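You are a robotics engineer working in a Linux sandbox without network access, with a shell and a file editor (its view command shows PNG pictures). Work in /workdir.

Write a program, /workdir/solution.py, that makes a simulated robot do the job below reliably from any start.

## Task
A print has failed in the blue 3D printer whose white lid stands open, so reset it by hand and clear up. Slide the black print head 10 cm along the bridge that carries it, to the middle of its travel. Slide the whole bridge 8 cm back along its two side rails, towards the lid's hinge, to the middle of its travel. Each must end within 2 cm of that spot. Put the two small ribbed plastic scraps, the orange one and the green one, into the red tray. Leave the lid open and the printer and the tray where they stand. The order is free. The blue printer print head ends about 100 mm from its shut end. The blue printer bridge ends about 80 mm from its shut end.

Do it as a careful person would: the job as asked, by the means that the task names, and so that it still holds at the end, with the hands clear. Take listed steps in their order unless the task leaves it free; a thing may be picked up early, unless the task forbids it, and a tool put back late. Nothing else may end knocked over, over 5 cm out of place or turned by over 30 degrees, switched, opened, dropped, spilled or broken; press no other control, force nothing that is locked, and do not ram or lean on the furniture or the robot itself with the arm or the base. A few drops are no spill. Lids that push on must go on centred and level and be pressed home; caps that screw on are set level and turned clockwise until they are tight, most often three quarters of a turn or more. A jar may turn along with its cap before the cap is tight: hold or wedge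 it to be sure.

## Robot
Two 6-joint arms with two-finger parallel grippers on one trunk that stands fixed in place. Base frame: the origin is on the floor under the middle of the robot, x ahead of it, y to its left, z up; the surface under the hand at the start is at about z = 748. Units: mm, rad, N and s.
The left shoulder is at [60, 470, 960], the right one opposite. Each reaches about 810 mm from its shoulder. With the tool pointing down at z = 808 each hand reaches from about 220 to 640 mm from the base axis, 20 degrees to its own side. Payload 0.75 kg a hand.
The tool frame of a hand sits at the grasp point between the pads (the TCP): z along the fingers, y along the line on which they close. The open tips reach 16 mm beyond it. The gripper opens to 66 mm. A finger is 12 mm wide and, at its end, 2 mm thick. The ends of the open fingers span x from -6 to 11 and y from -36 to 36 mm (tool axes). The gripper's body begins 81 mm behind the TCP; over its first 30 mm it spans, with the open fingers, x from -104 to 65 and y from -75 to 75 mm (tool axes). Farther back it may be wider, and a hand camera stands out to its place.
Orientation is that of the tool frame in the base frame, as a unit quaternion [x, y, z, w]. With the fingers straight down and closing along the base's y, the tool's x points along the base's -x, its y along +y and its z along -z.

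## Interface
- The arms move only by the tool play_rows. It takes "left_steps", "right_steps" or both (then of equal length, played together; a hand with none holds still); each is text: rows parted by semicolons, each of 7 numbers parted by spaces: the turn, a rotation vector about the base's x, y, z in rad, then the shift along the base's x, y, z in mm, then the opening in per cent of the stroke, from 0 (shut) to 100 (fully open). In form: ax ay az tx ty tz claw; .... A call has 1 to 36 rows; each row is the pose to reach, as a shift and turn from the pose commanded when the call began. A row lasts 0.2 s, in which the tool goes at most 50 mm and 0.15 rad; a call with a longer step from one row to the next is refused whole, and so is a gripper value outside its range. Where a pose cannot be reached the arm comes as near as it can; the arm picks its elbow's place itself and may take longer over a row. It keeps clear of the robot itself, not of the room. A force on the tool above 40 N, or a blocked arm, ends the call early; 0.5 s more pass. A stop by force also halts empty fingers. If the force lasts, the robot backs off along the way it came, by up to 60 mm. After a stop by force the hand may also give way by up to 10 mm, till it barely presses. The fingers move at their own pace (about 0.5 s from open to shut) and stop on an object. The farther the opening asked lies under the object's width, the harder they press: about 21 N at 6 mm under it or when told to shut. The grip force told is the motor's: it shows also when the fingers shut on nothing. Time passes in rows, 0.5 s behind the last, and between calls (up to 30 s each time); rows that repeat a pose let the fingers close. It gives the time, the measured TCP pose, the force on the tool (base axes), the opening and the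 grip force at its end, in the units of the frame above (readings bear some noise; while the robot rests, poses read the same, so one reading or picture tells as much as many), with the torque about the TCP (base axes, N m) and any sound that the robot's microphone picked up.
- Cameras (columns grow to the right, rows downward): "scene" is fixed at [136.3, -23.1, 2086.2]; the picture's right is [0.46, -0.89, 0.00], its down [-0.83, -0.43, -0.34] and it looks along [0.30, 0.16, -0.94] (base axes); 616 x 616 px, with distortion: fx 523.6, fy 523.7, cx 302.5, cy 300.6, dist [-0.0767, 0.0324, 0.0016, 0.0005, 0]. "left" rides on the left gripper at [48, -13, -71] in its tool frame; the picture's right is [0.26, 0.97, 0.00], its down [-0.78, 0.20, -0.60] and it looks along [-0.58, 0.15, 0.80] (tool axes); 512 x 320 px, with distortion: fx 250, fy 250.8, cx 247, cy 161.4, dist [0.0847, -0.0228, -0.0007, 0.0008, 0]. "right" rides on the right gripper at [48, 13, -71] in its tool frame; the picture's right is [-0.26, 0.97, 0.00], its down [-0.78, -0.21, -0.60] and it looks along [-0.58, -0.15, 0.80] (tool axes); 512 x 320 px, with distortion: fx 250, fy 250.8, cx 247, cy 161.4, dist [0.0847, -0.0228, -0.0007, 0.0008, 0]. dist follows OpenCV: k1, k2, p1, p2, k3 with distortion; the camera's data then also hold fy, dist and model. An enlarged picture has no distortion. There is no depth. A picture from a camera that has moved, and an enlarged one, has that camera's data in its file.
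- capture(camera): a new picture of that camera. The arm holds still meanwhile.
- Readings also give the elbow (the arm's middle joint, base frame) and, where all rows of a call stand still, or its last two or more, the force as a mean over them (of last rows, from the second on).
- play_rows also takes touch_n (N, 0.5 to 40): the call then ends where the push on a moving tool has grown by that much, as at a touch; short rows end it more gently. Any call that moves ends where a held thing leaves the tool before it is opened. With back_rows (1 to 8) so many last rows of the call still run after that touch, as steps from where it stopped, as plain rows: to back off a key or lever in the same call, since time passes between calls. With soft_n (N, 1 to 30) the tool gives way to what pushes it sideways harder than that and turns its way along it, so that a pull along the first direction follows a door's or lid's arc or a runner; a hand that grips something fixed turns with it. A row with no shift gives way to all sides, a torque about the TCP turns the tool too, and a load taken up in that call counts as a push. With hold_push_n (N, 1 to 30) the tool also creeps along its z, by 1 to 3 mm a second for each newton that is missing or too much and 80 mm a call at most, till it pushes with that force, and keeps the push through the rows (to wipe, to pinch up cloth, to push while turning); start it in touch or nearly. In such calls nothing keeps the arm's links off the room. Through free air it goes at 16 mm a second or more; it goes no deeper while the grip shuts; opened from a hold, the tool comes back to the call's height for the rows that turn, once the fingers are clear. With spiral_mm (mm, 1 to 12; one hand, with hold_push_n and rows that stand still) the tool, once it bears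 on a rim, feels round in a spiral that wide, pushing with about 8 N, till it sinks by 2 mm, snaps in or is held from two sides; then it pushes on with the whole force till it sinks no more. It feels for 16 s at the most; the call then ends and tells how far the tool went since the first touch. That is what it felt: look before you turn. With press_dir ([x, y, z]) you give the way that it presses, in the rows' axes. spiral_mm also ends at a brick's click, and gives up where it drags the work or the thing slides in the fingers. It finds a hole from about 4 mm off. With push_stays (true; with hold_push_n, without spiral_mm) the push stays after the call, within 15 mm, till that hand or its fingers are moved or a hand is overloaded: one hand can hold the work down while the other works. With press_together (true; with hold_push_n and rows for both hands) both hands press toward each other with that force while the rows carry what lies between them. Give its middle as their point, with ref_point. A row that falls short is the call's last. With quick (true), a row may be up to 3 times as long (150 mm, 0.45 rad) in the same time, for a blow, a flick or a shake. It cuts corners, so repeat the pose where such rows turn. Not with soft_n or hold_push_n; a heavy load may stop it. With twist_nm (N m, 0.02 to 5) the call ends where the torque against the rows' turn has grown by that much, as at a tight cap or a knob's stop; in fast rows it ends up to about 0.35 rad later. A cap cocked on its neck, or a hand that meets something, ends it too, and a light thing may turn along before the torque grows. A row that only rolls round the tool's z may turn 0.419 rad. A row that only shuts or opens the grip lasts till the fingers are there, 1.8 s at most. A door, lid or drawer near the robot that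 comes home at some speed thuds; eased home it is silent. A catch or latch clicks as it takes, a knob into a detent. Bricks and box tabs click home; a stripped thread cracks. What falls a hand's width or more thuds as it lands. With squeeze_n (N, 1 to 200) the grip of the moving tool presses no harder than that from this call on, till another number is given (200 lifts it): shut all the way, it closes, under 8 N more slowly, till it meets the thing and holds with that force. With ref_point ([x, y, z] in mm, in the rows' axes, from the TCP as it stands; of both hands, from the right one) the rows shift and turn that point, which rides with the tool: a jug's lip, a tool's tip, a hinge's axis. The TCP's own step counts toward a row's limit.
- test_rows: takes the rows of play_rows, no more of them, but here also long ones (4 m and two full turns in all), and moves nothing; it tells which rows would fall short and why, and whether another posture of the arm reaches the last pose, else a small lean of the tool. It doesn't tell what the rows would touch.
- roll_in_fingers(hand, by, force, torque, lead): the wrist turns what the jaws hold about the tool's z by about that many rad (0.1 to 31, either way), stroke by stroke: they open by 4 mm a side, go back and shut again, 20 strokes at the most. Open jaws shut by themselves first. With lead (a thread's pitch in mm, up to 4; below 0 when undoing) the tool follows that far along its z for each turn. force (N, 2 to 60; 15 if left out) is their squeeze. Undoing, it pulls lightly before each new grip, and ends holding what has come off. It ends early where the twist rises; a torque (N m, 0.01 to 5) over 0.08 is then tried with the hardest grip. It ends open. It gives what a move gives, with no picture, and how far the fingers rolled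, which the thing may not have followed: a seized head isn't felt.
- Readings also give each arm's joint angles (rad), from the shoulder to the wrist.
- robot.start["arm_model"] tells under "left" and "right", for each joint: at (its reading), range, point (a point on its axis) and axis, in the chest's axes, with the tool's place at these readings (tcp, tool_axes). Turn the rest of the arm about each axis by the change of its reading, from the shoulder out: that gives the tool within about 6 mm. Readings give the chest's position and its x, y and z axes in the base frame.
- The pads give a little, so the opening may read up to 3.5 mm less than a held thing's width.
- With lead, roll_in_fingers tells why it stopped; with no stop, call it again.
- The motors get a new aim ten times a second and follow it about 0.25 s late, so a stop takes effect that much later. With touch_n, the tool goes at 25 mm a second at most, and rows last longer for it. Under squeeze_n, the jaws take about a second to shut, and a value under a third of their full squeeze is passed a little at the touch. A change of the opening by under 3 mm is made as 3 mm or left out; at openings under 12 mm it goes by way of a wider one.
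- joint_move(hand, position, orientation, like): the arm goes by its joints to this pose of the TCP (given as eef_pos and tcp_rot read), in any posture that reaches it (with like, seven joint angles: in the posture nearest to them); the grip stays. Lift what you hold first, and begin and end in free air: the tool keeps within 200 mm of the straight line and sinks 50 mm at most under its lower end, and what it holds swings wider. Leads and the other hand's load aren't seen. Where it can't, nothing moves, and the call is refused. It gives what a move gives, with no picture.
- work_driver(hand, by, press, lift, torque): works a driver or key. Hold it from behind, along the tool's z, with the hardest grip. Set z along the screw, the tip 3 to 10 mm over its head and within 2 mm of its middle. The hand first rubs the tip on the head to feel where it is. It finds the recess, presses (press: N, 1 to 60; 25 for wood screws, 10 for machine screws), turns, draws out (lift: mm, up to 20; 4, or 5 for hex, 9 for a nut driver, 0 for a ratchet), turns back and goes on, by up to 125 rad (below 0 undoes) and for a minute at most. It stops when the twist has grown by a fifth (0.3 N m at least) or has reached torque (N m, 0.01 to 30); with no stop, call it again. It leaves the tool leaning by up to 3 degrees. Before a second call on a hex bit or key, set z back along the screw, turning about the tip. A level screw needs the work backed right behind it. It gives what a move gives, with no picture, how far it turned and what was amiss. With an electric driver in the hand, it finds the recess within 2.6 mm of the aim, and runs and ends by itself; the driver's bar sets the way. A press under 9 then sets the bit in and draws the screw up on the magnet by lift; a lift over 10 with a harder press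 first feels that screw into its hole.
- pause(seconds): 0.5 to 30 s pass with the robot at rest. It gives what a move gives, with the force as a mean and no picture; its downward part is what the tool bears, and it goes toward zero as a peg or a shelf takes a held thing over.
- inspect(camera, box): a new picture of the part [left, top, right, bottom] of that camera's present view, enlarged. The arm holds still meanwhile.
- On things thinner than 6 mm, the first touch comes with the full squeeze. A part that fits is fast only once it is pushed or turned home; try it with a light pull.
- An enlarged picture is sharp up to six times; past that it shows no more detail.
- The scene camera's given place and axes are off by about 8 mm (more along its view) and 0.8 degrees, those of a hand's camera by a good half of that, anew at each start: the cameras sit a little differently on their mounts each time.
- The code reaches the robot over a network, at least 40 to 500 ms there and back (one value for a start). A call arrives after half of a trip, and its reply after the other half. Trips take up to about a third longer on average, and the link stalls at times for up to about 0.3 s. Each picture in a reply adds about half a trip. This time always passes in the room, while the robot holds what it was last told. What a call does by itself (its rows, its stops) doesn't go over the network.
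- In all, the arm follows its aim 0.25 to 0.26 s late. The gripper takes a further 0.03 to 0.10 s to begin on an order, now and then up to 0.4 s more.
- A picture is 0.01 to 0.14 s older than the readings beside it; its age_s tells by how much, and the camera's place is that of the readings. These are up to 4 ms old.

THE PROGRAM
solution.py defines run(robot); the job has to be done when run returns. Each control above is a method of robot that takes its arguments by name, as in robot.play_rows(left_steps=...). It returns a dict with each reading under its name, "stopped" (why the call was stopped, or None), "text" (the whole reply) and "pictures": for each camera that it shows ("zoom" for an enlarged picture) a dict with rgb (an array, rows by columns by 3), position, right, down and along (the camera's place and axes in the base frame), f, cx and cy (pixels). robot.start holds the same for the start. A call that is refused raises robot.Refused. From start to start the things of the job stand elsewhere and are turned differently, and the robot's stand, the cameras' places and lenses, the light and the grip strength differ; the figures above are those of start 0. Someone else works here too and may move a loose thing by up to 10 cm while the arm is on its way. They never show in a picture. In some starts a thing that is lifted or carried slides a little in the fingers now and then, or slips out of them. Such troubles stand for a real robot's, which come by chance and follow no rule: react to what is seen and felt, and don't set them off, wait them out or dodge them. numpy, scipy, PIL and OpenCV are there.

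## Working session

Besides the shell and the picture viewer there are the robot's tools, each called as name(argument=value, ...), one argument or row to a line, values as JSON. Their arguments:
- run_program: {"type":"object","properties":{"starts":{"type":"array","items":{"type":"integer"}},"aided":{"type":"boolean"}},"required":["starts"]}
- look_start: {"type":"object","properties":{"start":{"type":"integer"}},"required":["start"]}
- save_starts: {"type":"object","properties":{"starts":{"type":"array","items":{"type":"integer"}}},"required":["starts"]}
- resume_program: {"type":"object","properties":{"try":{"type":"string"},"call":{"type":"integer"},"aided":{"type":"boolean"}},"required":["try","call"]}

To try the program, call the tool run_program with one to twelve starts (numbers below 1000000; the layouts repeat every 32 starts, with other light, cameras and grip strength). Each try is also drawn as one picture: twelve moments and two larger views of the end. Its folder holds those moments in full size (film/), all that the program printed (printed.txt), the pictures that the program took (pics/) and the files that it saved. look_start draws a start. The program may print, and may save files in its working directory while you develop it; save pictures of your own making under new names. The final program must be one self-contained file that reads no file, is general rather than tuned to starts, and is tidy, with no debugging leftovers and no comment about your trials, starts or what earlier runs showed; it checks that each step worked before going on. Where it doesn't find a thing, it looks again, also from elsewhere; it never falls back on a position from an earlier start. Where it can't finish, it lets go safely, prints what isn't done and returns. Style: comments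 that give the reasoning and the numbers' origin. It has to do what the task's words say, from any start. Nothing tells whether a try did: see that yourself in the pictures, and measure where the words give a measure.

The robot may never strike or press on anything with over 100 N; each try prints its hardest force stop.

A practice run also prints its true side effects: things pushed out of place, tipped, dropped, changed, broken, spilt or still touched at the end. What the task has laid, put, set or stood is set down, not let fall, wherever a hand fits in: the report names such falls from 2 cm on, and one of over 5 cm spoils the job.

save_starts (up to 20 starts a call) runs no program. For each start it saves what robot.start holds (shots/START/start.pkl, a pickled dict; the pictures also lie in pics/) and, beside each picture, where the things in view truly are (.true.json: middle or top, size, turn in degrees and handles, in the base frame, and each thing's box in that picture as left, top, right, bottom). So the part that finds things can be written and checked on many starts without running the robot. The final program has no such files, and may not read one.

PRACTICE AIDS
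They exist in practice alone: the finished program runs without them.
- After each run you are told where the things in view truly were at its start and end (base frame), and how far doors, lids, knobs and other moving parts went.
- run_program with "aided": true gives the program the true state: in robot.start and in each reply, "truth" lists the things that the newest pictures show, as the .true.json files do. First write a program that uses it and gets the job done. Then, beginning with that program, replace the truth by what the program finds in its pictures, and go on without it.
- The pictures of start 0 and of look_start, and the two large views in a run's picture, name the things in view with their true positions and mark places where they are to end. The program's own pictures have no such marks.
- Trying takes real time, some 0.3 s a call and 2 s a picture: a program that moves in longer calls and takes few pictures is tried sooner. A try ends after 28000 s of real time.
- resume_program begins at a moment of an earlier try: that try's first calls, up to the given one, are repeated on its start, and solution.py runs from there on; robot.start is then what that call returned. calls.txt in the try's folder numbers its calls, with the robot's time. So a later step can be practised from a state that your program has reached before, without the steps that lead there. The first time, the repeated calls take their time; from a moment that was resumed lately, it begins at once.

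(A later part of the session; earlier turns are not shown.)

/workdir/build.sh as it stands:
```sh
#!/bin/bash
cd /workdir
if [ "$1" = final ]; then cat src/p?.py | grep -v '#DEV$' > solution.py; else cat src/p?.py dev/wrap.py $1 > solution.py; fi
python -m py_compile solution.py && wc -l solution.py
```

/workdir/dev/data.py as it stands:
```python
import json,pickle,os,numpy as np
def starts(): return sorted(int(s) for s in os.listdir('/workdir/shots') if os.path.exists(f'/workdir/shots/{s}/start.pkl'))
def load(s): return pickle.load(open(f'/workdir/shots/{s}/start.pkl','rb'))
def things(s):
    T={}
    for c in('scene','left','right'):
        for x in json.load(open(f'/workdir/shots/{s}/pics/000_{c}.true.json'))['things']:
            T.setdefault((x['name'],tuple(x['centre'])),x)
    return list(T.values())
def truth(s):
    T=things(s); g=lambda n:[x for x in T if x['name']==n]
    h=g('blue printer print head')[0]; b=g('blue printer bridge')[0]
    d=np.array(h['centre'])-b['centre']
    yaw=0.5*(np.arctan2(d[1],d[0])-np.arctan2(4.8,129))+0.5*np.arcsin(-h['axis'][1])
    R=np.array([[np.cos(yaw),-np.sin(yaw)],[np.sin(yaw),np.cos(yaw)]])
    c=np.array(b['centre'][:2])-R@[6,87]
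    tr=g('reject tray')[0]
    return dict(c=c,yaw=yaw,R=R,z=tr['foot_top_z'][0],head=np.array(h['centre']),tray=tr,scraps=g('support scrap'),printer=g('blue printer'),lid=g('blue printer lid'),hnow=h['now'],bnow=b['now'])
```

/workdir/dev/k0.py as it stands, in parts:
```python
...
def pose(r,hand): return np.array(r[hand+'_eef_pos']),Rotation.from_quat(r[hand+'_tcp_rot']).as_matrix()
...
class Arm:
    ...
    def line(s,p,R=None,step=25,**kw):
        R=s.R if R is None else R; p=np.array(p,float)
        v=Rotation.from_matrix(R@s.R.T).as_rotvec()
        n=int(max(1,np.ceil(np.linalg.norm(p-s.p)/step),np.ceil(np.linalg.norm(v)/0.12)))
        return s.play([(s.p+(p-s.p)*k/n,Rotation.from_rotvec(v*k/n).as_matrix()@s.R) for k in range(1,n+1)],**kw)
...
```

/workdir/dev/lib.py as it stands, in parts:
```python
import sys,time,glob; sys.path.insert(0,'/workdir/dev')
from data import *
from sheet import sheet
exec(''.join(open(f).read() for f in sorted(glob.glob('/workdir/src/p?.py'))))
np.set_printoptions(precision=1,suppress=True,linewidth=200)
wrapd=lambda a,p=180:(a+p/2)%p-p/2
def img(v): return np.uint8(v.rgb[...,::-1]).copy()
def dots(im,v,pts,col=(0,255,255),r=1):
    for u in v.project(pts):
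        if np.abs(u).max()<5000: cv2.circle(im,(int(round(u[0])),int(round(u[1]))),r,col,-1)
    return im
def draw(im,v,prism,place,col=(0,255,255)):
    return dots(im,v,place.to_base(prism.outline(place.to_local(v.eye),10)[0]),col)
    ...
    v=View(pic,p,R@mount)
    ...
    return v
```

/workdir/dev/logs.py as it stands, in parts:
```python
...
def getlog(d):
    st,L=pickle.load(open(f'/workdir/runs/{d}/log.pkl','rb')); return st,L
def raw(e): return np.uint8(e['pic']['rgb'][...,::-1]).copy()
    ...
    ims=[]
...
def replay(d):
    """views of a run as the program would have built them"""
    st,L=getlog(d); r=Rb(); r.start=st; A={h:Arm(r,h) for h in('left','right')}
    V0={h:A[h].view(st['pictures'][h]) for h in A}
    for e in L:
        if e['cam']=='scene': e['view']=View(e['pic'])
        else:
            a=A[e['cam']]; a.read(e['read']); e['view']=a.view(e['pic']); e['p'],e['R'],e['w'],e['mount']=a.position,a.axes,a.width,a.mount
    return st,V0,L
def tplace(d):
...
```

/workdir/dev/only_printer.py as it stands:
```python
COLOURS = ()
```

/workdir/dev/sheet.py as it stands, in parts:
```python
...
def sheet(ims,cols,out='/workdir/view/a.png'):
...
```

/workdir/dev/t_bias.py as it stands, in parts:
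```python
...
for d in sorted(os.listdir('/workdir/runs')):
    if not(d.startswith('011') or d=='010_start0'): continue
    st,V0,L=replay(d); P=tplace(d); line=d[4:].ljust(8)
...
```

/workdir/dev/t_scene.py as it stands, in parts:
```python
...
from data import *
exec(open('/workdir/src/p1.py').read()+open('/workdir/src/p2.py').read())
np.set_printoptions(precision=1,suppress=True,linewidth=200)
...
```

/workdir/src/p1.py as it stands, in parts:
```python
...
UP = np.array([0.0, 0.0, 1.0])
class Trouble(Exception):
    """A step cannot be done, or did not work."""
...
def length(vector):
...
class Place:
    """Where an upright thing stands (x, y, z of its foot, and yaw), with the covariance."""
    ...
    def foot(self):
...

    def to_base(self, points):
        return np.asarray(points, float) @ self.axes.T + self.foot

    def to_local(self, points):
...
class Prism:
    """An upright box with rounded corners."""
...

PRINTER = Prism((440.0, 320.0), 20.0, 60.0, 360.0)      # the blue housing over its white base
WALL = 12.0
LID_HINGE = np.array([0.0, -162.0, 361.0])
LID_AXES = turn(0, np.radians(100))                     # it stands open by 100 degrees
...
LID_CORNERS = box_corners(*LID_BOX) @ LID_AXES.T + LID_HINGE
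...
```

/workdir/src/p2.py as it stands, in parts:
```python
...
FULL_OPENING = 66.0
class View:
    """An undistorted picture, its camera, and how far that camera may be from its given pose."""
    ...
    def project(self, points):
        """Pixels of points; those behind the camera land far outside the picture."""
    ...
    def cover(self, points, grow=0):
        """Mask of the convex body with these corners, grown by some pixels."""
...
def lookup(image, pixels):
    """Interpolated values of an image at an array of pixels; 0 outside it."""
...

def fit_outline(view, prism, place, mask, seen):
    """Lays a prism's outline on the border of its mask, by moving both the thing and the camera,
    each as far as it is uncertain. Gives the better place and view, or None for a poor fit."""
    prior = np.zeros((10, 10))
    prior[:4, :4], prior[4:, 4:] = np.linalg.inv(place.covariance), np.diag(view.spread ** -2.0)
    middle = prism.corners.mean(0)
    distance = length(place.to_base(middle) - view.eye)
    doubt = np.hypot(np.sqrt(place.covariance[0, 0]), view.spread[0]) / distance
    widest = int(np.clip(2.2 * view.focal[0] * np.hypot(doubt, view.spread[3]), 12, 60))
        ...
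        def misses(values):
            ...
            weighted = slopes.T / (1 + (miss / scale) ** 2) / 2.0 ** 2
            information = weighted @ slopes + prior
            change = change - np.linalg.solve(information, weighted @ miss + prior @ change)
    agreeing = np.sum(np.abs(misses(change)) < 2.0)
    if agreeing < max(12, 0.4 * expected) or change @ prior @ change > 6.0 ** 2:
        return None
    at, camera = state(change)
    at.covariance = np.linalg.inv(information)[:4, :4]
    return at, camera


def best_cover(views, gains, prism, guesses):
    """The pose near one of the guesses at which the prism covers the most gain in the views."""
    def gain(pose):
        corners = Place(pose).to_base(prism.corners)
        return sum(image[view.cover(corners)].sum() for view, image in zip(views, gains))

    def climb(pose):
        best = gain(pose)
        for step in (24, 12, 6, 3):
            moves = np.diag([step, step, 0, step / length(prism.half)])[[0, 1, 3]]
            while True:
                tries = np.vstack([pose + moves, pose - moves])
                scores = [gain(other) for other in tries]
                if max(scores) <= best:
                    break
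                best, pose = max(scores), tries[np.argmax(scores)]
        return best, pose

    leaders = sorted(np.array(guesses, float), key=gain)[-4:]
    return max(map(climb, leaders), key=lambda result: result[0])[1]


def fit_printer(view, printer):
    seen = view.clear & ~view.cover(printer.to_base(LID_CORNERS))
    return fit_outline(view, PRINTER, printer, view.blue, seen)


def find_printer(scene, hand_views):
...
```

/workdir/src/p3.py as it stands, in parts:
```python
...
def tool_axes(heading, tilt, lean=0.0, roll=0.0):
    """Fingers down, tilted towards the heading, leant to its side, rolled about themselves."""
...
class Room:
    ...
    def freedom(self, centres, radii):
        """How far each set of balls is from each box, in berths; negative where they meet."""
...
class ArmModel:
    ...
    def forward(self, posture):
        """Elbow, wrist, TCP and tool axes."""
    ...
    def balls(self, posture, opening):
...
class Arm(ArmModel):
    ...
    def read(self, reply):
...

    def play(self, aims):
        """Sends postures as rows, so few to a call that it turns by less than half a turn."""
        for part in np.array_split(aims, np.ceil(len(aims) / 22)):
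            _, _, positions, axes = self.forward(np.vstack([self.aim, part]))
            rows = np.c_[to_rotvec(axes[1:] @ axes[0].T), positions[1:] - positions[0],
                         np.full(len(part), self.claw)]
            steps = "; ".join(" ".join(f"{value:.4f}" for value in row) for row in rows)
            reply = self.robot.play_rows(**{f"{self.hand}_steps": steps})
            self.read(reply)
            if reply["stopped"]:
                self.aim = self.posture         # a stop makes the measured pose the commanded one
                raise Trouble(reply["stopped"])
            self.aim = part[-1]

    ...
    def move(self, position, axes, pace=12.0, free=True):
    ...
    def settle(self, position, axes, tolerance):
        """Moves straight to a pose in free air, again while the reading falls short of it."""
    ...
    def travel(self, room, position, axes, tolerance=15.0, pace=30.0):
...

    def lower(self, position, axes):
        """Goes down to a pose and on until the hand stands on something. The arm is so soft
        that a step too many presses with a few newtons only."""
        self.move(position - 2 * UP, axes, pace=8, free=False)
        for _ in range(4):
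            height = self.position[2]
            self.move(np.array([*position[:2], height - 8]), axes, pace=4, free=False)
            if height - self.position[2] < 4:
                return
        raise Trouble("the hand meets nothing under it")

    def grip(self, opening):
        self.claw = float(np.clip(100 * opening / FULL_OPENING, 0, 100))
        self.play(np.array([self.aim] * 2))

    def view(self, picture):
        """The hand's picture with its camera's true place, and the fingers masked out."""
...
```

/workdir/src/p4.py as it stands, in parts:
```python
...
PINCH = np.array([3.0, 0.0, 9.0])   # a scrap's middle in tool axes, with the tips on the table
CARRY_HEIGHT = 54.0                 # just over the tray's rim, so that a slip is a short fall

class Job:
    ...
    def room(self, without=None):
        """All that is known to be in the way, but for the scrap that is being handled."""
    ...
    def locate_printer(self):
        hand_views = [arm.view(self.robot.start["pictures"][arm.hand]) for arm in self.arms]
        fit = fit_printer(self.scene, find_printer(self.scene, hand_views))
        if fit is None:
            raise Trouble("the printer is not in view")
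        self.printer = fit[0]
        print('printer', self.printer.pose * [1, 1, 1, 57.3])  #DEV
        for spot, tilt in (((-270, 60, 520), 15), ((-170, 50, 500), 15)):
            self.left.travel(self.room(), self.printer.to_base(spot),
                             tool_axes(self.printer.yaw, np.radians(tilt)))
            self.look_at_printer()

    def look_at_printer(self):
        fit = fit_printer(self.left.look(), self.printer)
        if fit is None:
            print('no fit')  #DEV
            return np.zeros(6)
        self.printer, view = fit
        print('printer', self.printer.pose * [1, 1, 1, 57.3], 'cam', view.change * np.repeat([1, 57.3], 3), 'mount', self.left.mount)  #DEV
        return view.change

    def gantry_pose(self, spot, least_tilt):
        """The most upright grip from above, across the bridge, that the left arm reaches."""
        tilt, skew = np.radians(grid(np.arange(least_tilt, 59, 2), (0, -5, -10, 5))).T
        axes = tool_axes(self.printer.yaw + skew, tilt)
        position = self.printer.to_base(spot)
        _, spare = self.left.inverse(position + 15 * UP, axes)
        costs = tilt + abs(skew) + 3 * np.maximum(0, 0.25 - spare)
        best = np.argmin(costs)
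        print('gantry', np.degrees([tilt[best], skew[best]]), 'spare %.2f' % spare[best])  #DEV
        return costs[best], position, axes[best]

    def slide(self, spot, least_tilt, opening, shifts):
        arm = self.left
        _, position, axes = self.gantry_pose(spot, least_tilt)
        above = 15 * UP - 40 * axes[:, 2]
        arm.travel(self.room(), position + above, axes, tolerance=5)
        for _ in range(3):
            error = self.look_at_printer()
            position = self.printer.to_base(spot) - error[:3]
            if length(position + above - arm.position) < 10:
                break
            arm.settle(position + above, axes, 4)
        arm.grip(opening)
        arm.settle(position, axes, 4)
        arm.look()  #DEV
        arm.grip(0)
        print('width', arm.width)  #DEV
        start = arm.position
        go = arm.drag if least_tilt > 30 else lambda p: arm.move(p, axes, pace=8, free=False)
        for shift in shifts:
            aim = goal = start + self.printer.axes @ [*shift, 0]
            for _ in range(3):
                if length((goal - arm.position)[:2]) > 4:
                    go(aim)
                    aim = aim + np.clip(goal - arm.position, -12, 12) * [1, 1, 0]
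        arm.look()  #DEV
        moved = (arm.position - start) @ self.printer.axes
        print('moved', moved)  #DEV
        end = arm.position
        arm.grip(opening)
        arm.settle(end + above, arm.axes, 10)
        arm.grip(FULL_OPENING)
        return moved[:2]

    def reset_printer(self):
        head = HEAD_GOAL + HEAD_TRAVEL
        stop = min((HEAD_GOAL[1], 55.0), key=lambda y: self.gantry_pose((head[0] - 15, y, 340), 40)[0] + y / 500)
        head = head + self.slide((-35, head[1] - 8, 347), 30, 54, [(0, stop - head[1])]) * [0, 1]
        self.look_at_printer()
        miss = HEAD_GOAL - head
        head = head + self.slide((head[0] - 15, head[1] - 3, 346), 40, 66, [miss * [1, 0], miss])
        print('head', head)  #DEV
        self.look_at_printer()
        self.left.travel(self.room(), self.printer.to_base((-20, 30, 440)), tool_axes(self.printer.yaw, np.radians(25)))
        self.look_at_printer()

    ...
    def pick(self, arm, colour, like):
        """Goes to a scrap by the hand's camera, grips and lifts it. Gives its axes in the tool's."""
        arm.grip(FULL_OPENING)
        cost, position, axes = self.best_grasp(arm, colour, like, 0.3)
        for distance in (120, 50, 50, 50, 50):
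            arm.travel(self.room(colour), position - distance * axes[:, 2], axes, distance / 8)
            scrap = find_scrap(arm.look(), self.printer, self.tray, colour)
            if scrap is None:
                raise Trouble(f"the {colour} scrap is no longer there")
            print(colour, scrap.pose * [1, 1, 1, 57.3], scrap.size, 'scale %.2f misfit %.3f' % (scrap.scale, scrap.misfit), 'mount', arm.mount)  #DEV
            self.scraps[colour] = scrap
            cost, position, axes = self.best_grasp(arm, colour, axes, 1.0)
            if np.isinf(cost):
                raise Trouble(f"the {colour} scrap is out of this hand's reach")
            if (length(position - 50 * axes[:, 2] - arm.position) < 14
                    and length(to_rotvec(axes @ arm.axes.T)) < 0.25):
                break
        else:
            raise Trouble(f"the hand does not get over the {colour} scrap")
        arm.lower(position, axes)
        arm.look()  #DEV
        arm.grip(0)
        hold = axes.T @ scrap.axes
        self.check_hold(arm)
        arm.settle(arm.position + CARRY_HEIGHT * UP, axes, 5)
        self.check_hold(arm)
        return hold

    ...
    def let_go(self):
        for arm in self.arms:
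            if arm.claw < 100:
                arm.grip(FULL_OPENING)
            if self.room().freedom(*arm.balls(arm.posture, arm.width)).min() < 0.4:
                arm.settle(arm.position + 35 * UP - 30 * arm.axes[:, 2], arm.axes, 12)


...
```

View /workdir/view/a.png

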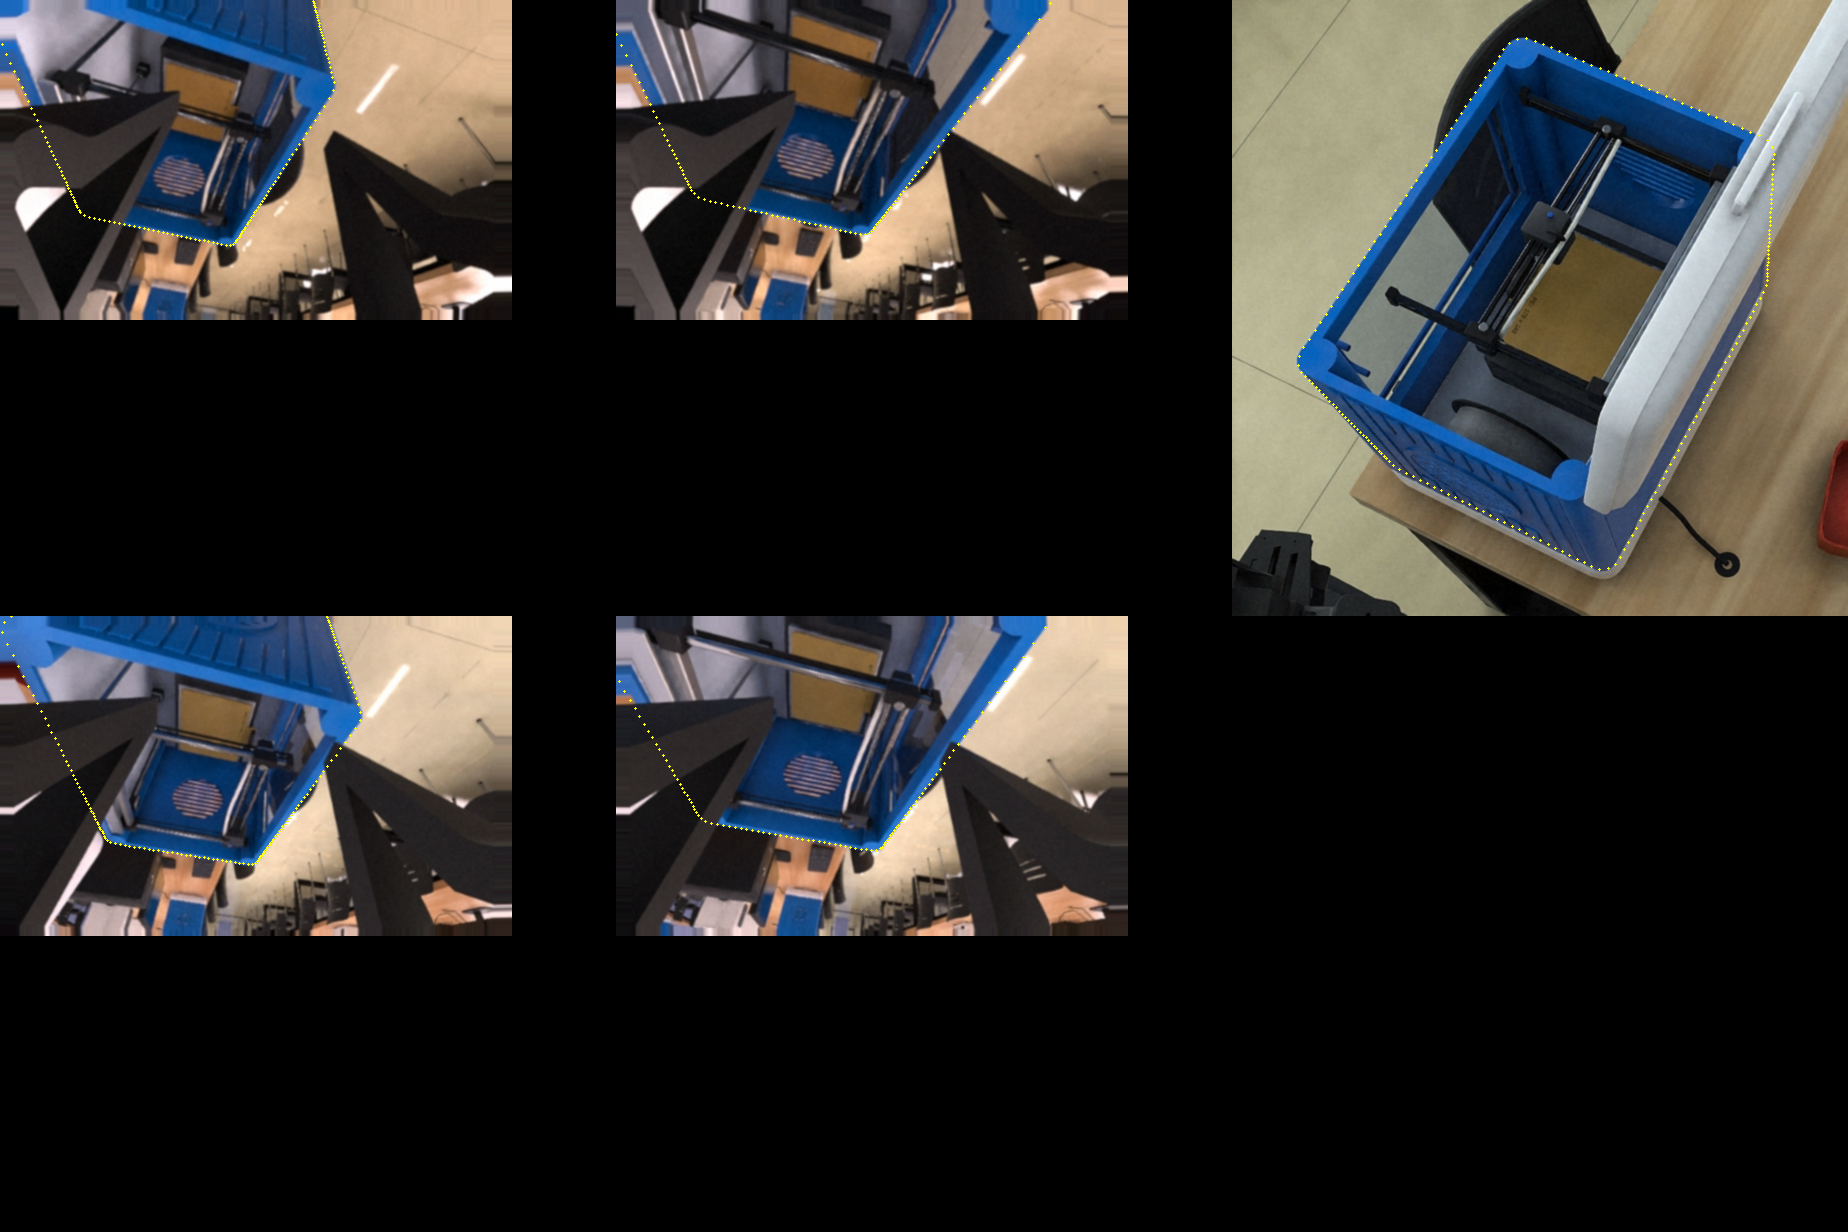

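```bash
cd /workdir/dev && cat > t_rect.py <<'E'
from logs import *
ims=[]
for d in ('010_start0','011_start30'):
    st,V0,L=replay(d); P=tplace(d); e=[e for e in L if e['cam']=='scene'][0]
    at,v=fit_printer(e['view'],Place(P.pose,(2,2,2,.02)))
    xs=np.arange(-240,240,.5); ys=np.arange(180,-180,-.5); X,Y=np.meshgrid(xs,ys)
    px=v.project(at.to_base(np.stack([X,Y,X*0+360],-1)))
    im=np.uint8(lookup(e['pic']['rgb'],px))[...,::-1].copy()
    for x in(-220,-208,208,220): cv2.line(im,(int((x+240)*2),150),(int((x+240)*2),250),(0,255,255),1)
    for y in(160,148): cv2.line(im,(300,int((180-y)*2)),(400,int((180-y)*2)),(0,255,255),1)
    ims.append(im)
    b=lookup(e['pic']['rgb'],px); b=b[...,2]-b[...,0]
    def edges(p,c):
        g=np.abs(np.gradient(p)); return [(round(float(c[i]),1),int(g[i])) for i in range(1,len(g)-1) if g[i]>=g[i-1] and g[i]>g[i+1] and g[i]>4]
    print(d,'x',[a for a in edges(b[200:440].mean(0),xs) if abs(a[0])>190],'y',[a for a in edges(b[:,250:700].mean(1),ys) if abs(a[0])>130])
sheet(ims,2)
E
python t_rect.py
```

```text
010_start0 x [(-223.0, 6), (-218.5, 11), (-206.0, 25), (207.5, 11), (220.0, 29)] y [(160.0, 28), (148.5, 9), (133.5, 13)]
011_start30 x [(-220.0, 28), (208.0, 11), (220.0, 32)] y [(160.0, 23), (149.0, 6), (132.0, 13)]
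```

View /workdir/view/a.png

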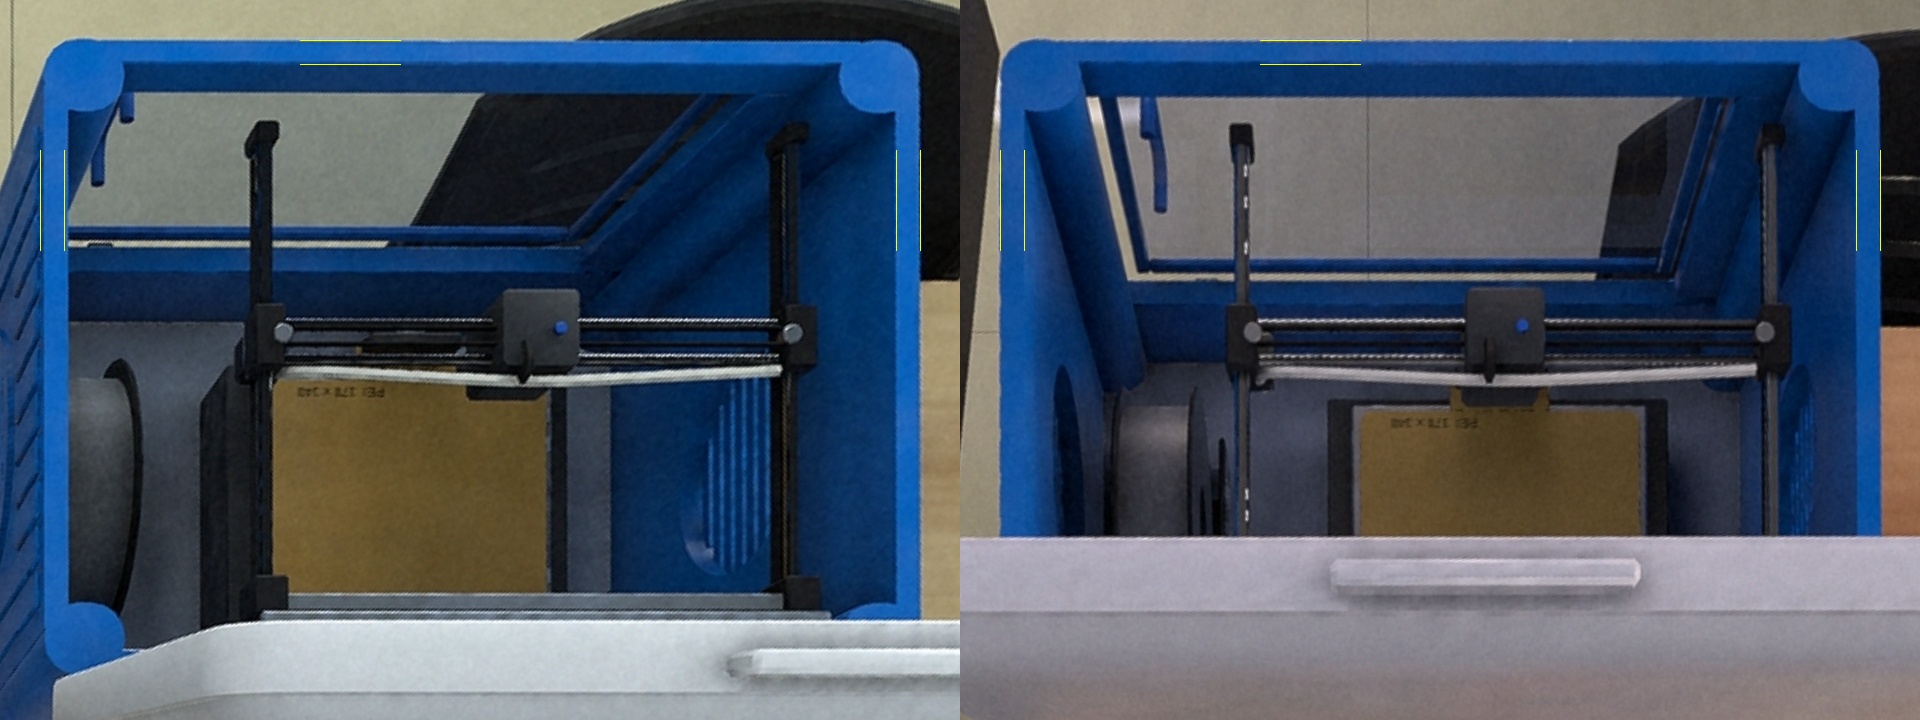

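```bash
cd /workdir/dev && cat > t_dims.py <<'E'
from logs import *
import lib,inspect
src=open('/workdir/src/p2.py').read(); a=src.index('def fit_outline'); b=src.index('def best_cover')
exec(src[a:b].replace('    return at, camera','    at.rms=np.sqrt(np.mean(np.minimum(misses(change)**2,2))); return at, camera'),lib.__dict__)
S=[(View(load(s)['pictures']['scene']),tplace(f'start{s}')) for s in starts()[::2]]
H=[[],[],[],[]]
for d in sorted(os.listdir('/workdir/runs')):
    if not(d.startswith('011') or d=='010_start0'): continue
    st,V0,L=replay(d); P=tplace(d)
    for k in range(3): H[k].append((L[k]['view'],P))
    H[3]+=[(e['view'],P) for e in L if e['cam']=='scene'][:1]
for dims in [(440,320,60),(440,320,66),(436,316,60),(432,312,60),(436,316,66),(432,312,66),(440,320,72)]:
    lib.PRINTER=Prism(dims[:2],20,dims[2],360); line=str(dims)
    for G in (S,H[3],H[0],H[1],H[2]):
        F=[(fit_printer(v,Place(P.pose,(25,25,25,.02))),P) for v,P in G]
        E=np.array([f[0].pose[:3]-P.pose[:3] for f,P in F if f])
        line+=f'\n    {len(E)} {np.median(E,0)} sd {E.std(0)} rms {np.mean([f[0].rms for f,P in F if f]):.3f}'
    print(line.replace('\n   ',' |'))
E
python t_dims.py | sed 's/  */ /g'
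```

```text
(440, 320, 60) | 35 [ -2.4 1.4 -12.2] sd [13.4 10.2 19.5] rms 0.514 | 5 [ -6.3 -2.5 -23.7] sd [ 9.7 9.3 11.6] rms 0.654 | 9 [ 4.2 7.4 -7.8] sd [2.8 3.1 8. ] rms 0.608 | 9 [-0.9 1.8 -4.9] sd [3.3 3. 3.4] rms 0.504 | 9 [ 0.3 -0.5 -3.3] sd [1.7 4.2 4.4] rms 0.625
(440, 320, 66) | 35 [ -2.3 1.4 -11.4] sd [12.9 10.6 19.2] rms 0.510 | 5 [ -6.2 -2.5 -20.9] sd [ 7.1 8.3 14.5] rms 0.657 | 9 [ 4.7 6.1 -8.5] sd [2.7 3.1 7.3] rms 0.608 | 9 [-0.9 1.8 -4.9] sd [3.5 3. 3.4] rms 0.501 | 9 [ 0.3 -0.3 -3.3] sd [1.7 4.1 4.4] rms 0.626
(436, 316, 60) | 35 [-3. -1.6 -4.2] sd [12.3 10.3 19.4] rms 0.506 | 5 [ -5.5 -5.1 -15.4] sd [ 9.7 9.8 11.2] rms 0.644 | 9 [ 1. 7.8 -5.6] sd [2.8 3.1 7.5] rms 0.617 | 9 [-1.3 2.3 -3.1] sd [2.7 3.1 3. ] rms 0.512 | 9 [ 0.1 1. -2.5] sd [1.7 4.1 4.4] rms 0.635
(432, 312, 60) | 35 [-2.9 -4. 4.7] sd [11.7 10.7 19.6] rms 0.506 | 5 [-4.6 -7.6 -6.9] sd [10.9 11.3 10.9] rms 0.651 | 9 [-1.8 7.9 -2.4] sd [2.9 3. 7.6] rms 0.615 | 9 [-1.4 2.8 -2.2] sd [2.2 3.3 2.9] rms 0.505 | 9 [-0.2 2.1 -2. ] sd [1.7 4.2 4.4] rms 0.618
(436, 316, 66) | 35 [-3.2 -1.2 -2.1] sd [11.8 10.3 18.7] rms 0.499 | 5 [ -5.5 -5.1 -11.9] sd [ 7.3 8.8 14.3] rms 0.649 | 9 [ 1.3 7.3 -5.3] sd [2.8 3.1 7.2] rms 0.616 | 9 [-1.2 2.4 -3.1] sd [2.7 3.1 3. ] rms 0.511 | 9 [ 0.1 0.7 -2.5] sd [1.7 4.2 4.5] rms 0.634
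(432, 312, 66) | 35 [-3.4 -4.2 6.9] sd [11.5 10.3 18.7] rms 0.494 | 5 [-4.7 -7.7 -3.4] sd [ 8.5 9.6 14.8] rms 0.653 | 9 [-2.1 7.9 -2.4] sd [2.8 3.3 7.8] rms 0.607 | 9 [-1.4 2.8 -2.2] sd [2.2 3.3 2.9] rms 0.505 | 9 [-0.2 2.1 -2. ] sd [1.7 4.1 4.4] rms 0.627
(440, 320, 72) | 35 [-2.8 2.7 -7.7] sd [12.7 10.6 18.9] rms 0.509 | 5 [ -6.2 0.7 -17.5] sd [ 4.6 6.1 20. ] rms 0.665 | 9 [ 4.2 7.2 -8.1] sd [2.7 3.1 7.7] rms 0.610 | 9 [-0.9 1.8 -4.9] sd [3.6 3. 3.4] rms 0.500 | 9 [ 0.3 -0.4 -3.3] sd [1.7 4.1 4.4] rms 0.622
```

```bash
cd /workdir && python - <<'E'
s=open('src/p2.py').read()
s=s.replace('''    seen = view.clear & ~view.cover(printer.to_base(LID_CORNERS))
    return''','''    seen = view.clear
    if (printer.to_local(view.eye) - LID_HINGE) @ LID_AXES[:, 2] > 0:       # from behind the lid
        seen = seen & ~view.cover(printer.to_base(LID_CORNERS))
    return''')
open('src/p2.py','w').write(s)
E
cd dev; sed -i 's/^for dims in .*/for dims in [(440,320,66),(436,316,66),(432,312,66),(436,320,66),(436,312,66)]:/' t_dims.py; python t_dims.py | sed 's/  */ /g'
```

```text
(440, 320, 66) | 33 [ -3.4 0.8 -12. ] sd [11.6 15.3 18.6] rms 0.567 | 5 [ -6.2 -1.6 -20.9] sd [ 7.3 7.7 14.6] rms 0.669 | 9 [ 4.7 6.1 -7.8] sd [2.5 3.2 7.5] rms 0.612 | 9 [-0.9 1.8 -4.5] sd [3.5 3. 3.4] rms 0.501 | 9 [ 0.3 -0.3 -3.3] sd [1.7 4.1 4.4] rms 0.626
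(436, 316, 66) | 33 [-3.2 -1.7 -2.9] sd [10.2 14.9 17.4] rms 0.562 | 5 [ -5.5 -5.1 -11.9] sd [ 7.4 8.3 14.3] rms 0.657 | 9 [ 1.3 6.2 -5.1] sd [2.4 3.2 6.6] rms 0.614 | 9 [-1.2 2.4 -3.1] sd [2.7 3.1 3. ] rms 0.511 | 9 [ 0.1 0.7 -2.5] sd [1.7 4.2 4.5] rms 0.634
(432, 312, 66) | 33 [-3.4 -4.3 6.5] sd [ 9.6 14.4 16.7] rms 0.575 | 5 [-4.7 -7.7 -3.4] sd [ 8.6 9.4 14.7] rms 0.659 | 9 [-2.1 6.6 -2.2] sd [2.4 3.4 7. ] rms 0.609 | 9 [-1.4 2.8 -2.2] sd [2.2 3.3 2.9] rms 0.505 | 9 [-0.2 2.1 -2. ] sd [1.7 4.1 4.4] rms 0.627
(436, 320, 66) | 35 [ -0.8 -4.2 -10.1] sd [11.5 15.6 19.8] rms 0.628 | 5 [ -5.7 -5.6 -14.6] sd [ 7.5 12.6 17.7] rms 0.698 | 9 [ 1.7 5.8 -8.2] sd [2.5 3.3 6.5] rms 0.616 | 9 [-0.8 1.5 -4.8] sd [3.5 3.1 3.5] rms 0.505 | 9 [ 0.5 -0.7 -2.9] sd [1.7 4.2 4.4] rms 0.632
(436, 312, 66) | 33 [-2.5 0.2 2. ] sd [ 8.5 15.1 14.2] rms 0.601 | 5 [-5.6 4.8 -4.8] sd [ 6.8 10. 12.7] rms 0.694 | 9 [ 1. 6. -2.1] sd [2.3 3.5 8.1] rms 0.623 | 9 [-1.5 2.3 -2.6] sd [2.2 3.3 3. ] rms 0.506 | 9 [-0.3 2.4 -2.2] sd [1.7 4.1 4.5] rms 0.632
```

```bash
cd /workdir && python - <<'E'
s=open('src/p2.py').read()
s=s.replace('''    seen = view.clear
    if (printer.to_local(view.eye) - LID_HINGE) @ LID_AXES[:, 2] > 0:       # from behind the lid
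        seen = seen & ~view.cover(printer.to_base(LID_CORNERS))
    return''','''    seen = view.clear & ~view.cover(printer.to_base(LID_CORNERS))
    return''')
open('src/p2.py','w').write(s)
s=open('src/p1.py').read()
s=s.replace("Prism((440.0, 320.0), 20.0, 60.0, 360.0)","Prism((436.0, 316.0), 20.0, 66.0, 360.0)").replace("WALL = 12.0\n","POST = np.array([-198.0, 138.0, 360.0])                 # the flat top of its nearest corner post\n")
open('src/p1.py','w').write(s)
s=open('src/p3.py').read()
s=s.replace('''    def play(self, aims):''','''    def play(self, aims, **options):''').replace('''_steps": steps})''','''_steps": steps}, **options)''')
s=s.replace('''    def grip(self, opening):
        self.claw = float(np.clip(100 * opening / FULL_OPENING, 0, 100))
        self.play(np.array([self.aim] * 2))
''','''    def grip(self, opening, squeeze=200):
        """Moves the fingers; a squeeze of 200 means no limit, and a lighter one takes longer."""
        self.claw = float(np.clip(100 * opening / FULL_OPENING, 0, 100))
        self.play(np.array([self.aim] * (2 if squeeze == 200 else 6)), squeeze_n=squeeze)
''')
a=s.index('    def lower(self'); b=s.index('    def grip(self')
s=s[:a]+'''    def lower(self, position, axes, doubt):
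        """Goes down in small steps until the hand stands on something, which it should do
        within doubt of this pose. Gives the height of the TCP there."""
        self.settle(position + doubt * UP, axes, 3)
        for depth in np.arange(3 - doubt, doubt + 9, 3):
            height = self.position[2]
            self.move(position - depth * UP, axes, pace=4, free=False)
            if height - self.position[2] < 1 and self.position[2] > position[2] - depth + 4:
                return self.position[2]
        raise Trouble("the hand meets nothing under it")

'''+s[b:]
open('src/p3.py','w').write(s)
s=open('src/p4.py').read()
s=s.replace('''            self.look_at_printer()

    def look_at''','''            self.look_at_printer()
        arm, axes = self.left, tool_axes(self.printer.yaw, 0.15)
        position = self.printer.to_base(POST) - axes @ FINGERTIP
        arm.grip(0)
        arm.travel(self.room(), position + 30 * UP, axes)
        height = arm.lower(position, axes, 12)
        self.printer.set_height(self.printer.foot[2] + height - position[2])
        print('printer touched', self.printer.pose * [1, 1, 1, 57.3])  #DEV
        arm.settle(position + 40 * UP, axes, 10)
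        arm.grip(FULL_OPENING)

    def look_at''')
s=s.replace("CARRY_HEIGHT =","FINGERTIP = np.array([3.0, 0.0, 17.0])\nCARRY_HEIGHT =")
s=s.replace("""        arm.grip(0)
        print('width'""","""        arm.grip(0, 7 if least_tilt > 30 else 200)
        print('width'""")
s=s.replace("3 * np.maximum(0, 0.25 - spare)","3 * np.maximum(0, 0.15 - spare) + 0.4 * np.maximum(0, 0.3 - spare)").replace("position + 15 * UP, axes)\n        costs","position + 3 * UP, axes)\n        costs")
s=s.replace("above = 15 * UP - 40 * axes[:, 2]","above = 25 * UP - 25 * axes[:, 2]")
s=s.replace("head[1] - 8, 347","head[1] - 6, 340").replace("head[1] - 3, 346","head[1] - 2, 348")
s=s.replace("arm.lower(position, axes)","arm.lower(position, axes, 5)")
s=s.replace("""            if self.room().freedom(*arm.balls(arm.posture, arm.width)).min() < 0.4:
                arm.settle(arm.position + 35 * UP - 30 * arm.axes[:, 2], arm.axes, 12)
""","""            if self.room().freedom(*arm.balls(arm.posture, arm.width)).min() < 0.4:
                arm.withdraw()
""").replace("""        end = arm.position
        arm.grip(opening)
        arm.settle(end + above, arm.axes, 10)
""","""        arm.grip(opening)
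        arm.withdraw()
""").replace("        arm.settle(position + 40 * UP, axes, 10)\n","        arm.withdraw()\n")
open('src/p4.py','w').write(s)
s=open('src/p3.py').read()
s=s.replace('''    def grip(self, opening,''','''    def withdraw(self, height=50.0):
        """Lifts the hand without stretching the arm any farther."""
        wrist = self.forward(self.posture)[1] - self.shoulder
        shrink = np.sqrt(length(wrist) ** 2 - (wrist[2] + height) ** 2) / length(wrist[:2])
        inwards = wrist * [1, 1, 0] * min(0.0, shrink - 1) if length(wrist) > 550 else 0.0
        self.settle(self.position + height * UP + inwards, self.axes, 8)

    def grip(self, opening,''')
open('src/p3.py','w').write(s)
s=open('src/p1.py').read()
s=s.replace('''    def to_base(self, points):''','''    def set_height(self, z):
        """Takes in a height felt to 1 mm, and what follows from it along the lines of sight."""
        gain = self.covariance[2] / (self.covariance[2, 2] + 1.0)
        self.pose = self.pose + gain * (z - self.pose[2])
        self.covariance = self.covariance - np.outer(gain, self.covariance[2])

    def to_base(self, points):''')
open('src/p1.py','w').write(s)
E
./build.sh dev/only_printer.py
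```

```text
1125 solution.py
```

run_program(
  starts=[6,10,15,5],
  aided=true,
)

```text
start 6: the program ran to its end; ended at 60 s after 44 calls; force stops 1, the hardest at 40 N; side effects: none; picture: runs/013_start6/film.png
truly, at the start (base frame, mm): blue printer print head middle [736.0, 644.0, 1076.0], slid to 0.0 (shut 0.0, open 200.0); blue printer bridge middle [607.0, 635.0, 1082.0], slid to 160.0 (shut 0.0, open 165.0); support scrap middle [515.0, 233.0, 757.0], turned 10.0 degrees; reject tray middle [723.0, 189.0, 770.0], turned 46.0 degrees; support scrap middle [511.0, -33.0, 757.0], turned 137.0 degrees; blue printer lid middle [611.0, 339.0, 1268.0], turned to 100.0 degrees (shut 0.0, open 100.0); filament spool middle [446.0, 542.0, 896.0], turned -88.0 degrees; blue printer lift frame middle [651.0, 483.0, 1079.0], slid to 0.4 (shut 0.0, open 144.0)
truly, at the end (base frame, mm): blue printer print head middle [672.0, 563.0, 1073.0], slid to 66.8 (shut 0.0, open 200.0); blue printer bridge middle [610.0, 556.0, 1079.0], slid to 80.7 (shut 0.0, open 165.0); support scrap middle [515.0, 233.0, 757.0], turned 10.0 degrees; reject tray middle [723.0, 189.0, 770.0], turned 46.0 degrees; support scrap middle [511.0, -33.0, 757.0], turned 137.0 degrees
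truly, parts that move: blue printer print head slides from 0 (shut) to 200 (open) mm: 0 at the start, 0 to 66.9 on the way, 66.8 at the end; blue printer bridge slides from 0 (shut) to 165 (open) mm: 160 at the start, 75.8 to 160.5 on the way, 80.7 at the end; blue printer lid turns from 0 (shut) to 100 (open) degrees: 100 at the start, 100 to 100 on the way, 100 at the end; blue printer lift frame slides from 0 (shut) to 144 (open) mm: 0.4 at the start, 0.4 to 3.4 on the way, 3.4 at the end; blue printer door turns from 0 (shut) to 110 (open) degrees: 0 at the start, 0 to 0 on the way, 0 at the end; blue printer power switch turns from -12 (shut) to 12 (open) degrees: -12 at the start, -12 to -12 on the way, -12 at the end; blue printer stop button slides from 0 (shut) to 3 (open) mm: -0 at the start, -0 to -0 on the way, -0 at the end; blue printer print button slides from 0 (shut) to 3 (open) mm: -0 at the start, -0 to -0 on the way, -0 at the end

start 10: the program ran to its end; ended at 72 s after 45 calls; force stops 0; side effects: none; picture: runs/013_start10/film.png
truly, at the start (base frame, mm): blue printer print head middle [699.0, 239.0, 1072.0], slid to 0.0 (shut 0.0, open 200.0); blue printer bridge middle [571.0, 250.0, 1077.0], slid to 160.0 (shut 0.0, open 165.0); support scrap middle [445.0, -63.0, 754.0], turned 92.0 degrees; reject tray middle [560.0, -203.0, 766.0], turned 80.0 degrees; support scrap middle [390.0, -382.0, 754.0], turned -20.0 degrees
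truly, at the end (base frame, mm): blue printer print head middle [596.0, 167.0, 1069.0], slid to 94.7 (shut 0.0, open 200.0); blue printer bridge middle [561.0, 167.0, 1075.0], slid to 76.5 (shut 0.0, open 165.0); support scrap middle [445.0, -63.0, 754.0], turned 92.0 degrees; reject tray middle [560.0, -203.0, 766.0], turned 80.0 degrees; support scrap middle [390.0, -382.0, 754.0], turned -20.0 degrees; filament spool middle [398.0, 182.0, 892.0], turned -97.0 degrees; blue printer power switch middle [440.0, 342.0, 854.0], turned to -12.0 degrees (shut -12.0, open 12.0)
truly, parts that move: blue printer print head slides from 0 (shut) to 200 (open) mm: 0 at the start, 0 to 99.1 on the way, 94.7 at the end; blue printer bridge slides from 0 (shut) to 165 (open) mm: 160 at the start, 75 to 160 on the way, 76.5 at the end; blue printer lid turns from 0 (shut) to 100 (open) degrees: 100 at the start, 100 to 100 on the way, 100 at the end; blue printer lift frame slides from 0 (shut) to 144 (open) mm: 0.4 at the start, 0.4 to 2.8 on the way, 2.8 at the end; blue printer door turns from 0 (shut) to 110 (open) degrees: 0 at the start, 0 to 0 on the way, 0 at the end; blue printer power switch turns from -12 (shut) to 12 (open) degrees: -12 at the start, -12 to -12 on the way, -12 at the end

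start 15: the program ran to its end; ended at 61 s after 44 calls; force stops 1, the hardest at 40 N; side effects: none; picture: runs/013_start15/film.png
truly, at the start (base frame, mm): blue printer print head middle [697.0, 241.0, 1067.0], slid to 0.0 (shut 0.0, open 200.0); blue printer bridge middle [568.0, 246.0, 1073.0], slid to 160.0 (shut 0.0, open 165.0); support scrap middle [371.0, -44.0, 749.0], turned -22.0 degrees; reject tray middle [592.0, -213.0, 761.0], turned -165.0 degrees; support scrap middle [450.0, -209.0, 749.0], turned -140.0 degrees
truly, at the end (base frame, mm): blue printer print head middle [606.0, 218.0, 1066.0], slid to 89.1 (shut 0.0, open 200.0); blue printer bridge middle [565.0, 216.0, 1072.0], slid to 130.0 (shut 0.0, open 165.0); support scrap middle [371.0, -44.0, 749.0], turned -22.0 degrees; reject tray middle [592.0, -213.0, 761.0], turned -165.0 degrees; support scrap middle [450.0, -209.0, 749.0], turned -140.0 degrees; filament spool middle [398.0, 172.0, 887.0], turned -95.0 degrees
truly, parts that move: blue printer print head slides from 0 (shut) to 200 (open) mm: 0 at the start, 0 to 89.1 on the way, 89.1 at the end; blue printer bridge slides from 0 (shut) to 165 (open) mm: 160 at the start, 119.2 to 160 on the way, 130 at the end; blue printer lid turns from 0 (shut) to 100 (open) degrees: 100 at the start, 100 to 100 on the way, 100 at the end; blue printer lift frame slides from 0 (shut) to 144 (open) mm: 0.4 at the start, 0.4 to 1.4 on the way, 1.4 at the end; blue printer door turns from 0 (shut) to 110 (open) degrees: 0 at the start, 0 to 0 on the way, 0 at the end

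start 5: the program ran to its end; ended at 57 s after 41 calls; force stops 1, the hardest at 40 N; side effects: none; picture: runs/013_start5/film.png
truly, at the start (base frame, mm): blue printer print head middle [680.0, 250.0, 1073.0], slid to 0.0 (shut 0.0, open 200.0); blue printer bridge middle [551.0, 248.0, 1079.0], slid to 160.0 (shut 0.0, open 165.0); support scrap middle [374.0, -151.0, 755.0], turned 58.0 degrees; reject tray middle [598.0, -230.0, 768.0], turned -130.0 degrees; support scrap middle [359.0, -220.0, 755.0], turned -110.0 degrees; blue printer door middle [529.0, 323.0, 983.0], turned to 0.0 degrees (shut 0.0, open 110.0); blue printer power switch middle [412.0, 327.0, 855.0], turned to -12.0 degrees (shut -12.0, open 12.0); filament spool middle [386.0, 163.0, 894.0], turned -91.0 degrees; blue printer level button middle [557.0, 321.0, 858.0], slid to -0.0 (shut 0.0, open 3.0)
truly, at the end (base frame, mm): blue printer print head middle [625.0, 217.0, 1073.0], slid to 54.5 (shut 0.0, open 200.0); blue printer bridge middle [551.0, 214.0, 1078.0], slid to 126.0 (shut 0.0, open 165.0); support scrap middle [374.0, -151.0, 755.0], turned 58.0 degrees; reject tray middle [598.0, -230.0, 768.0], turned -130.0 degrees; support scrap middle [359.0, -220.0, 755.0], turned -110.0 degrees; filament spool middle [386.0, 163.0, 894.0], turned -91.0 degrees; blue printer power switch middle [412.0, 327.0, 855.0], turned to -12.0 degrees (shut -12.0, open 12.0)
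truly, parts that move: blue printer print head slides from 0 (shut) to 200 (open) mm: 0 at the start, 0 to 54.9 on the way, 54.5 at the end; blue printer bridge slides from 0 (shut) to 165 (open) mm: 160 at the start, 120.7 to 160 on the way, 126 at the end; blue printer door turns from 0 (shut) to 110 (open) degrees: 0 at the start, 0 to 0 on the way, 0 at the end; blue printer power switch turns from -12 (shut) to 12 (open) degrees: -12 at the start, -12 to -12 on the way, -12 at the end; blue printer level button slides from 0 (shut) to 3 (open) mm: -0 at the start, -0 to -0 on the way, -0 at the end; blue printer lid turns from 0 (shut) to 100 (open) degrees: 100 at the start, 100 to 100 on the way, 100 at the end; blue printer lift frame slides from 0 (shut) to 144 (open) mm: 0.4 at the start, 0.4 to 1 on the way, 1 at the end
```

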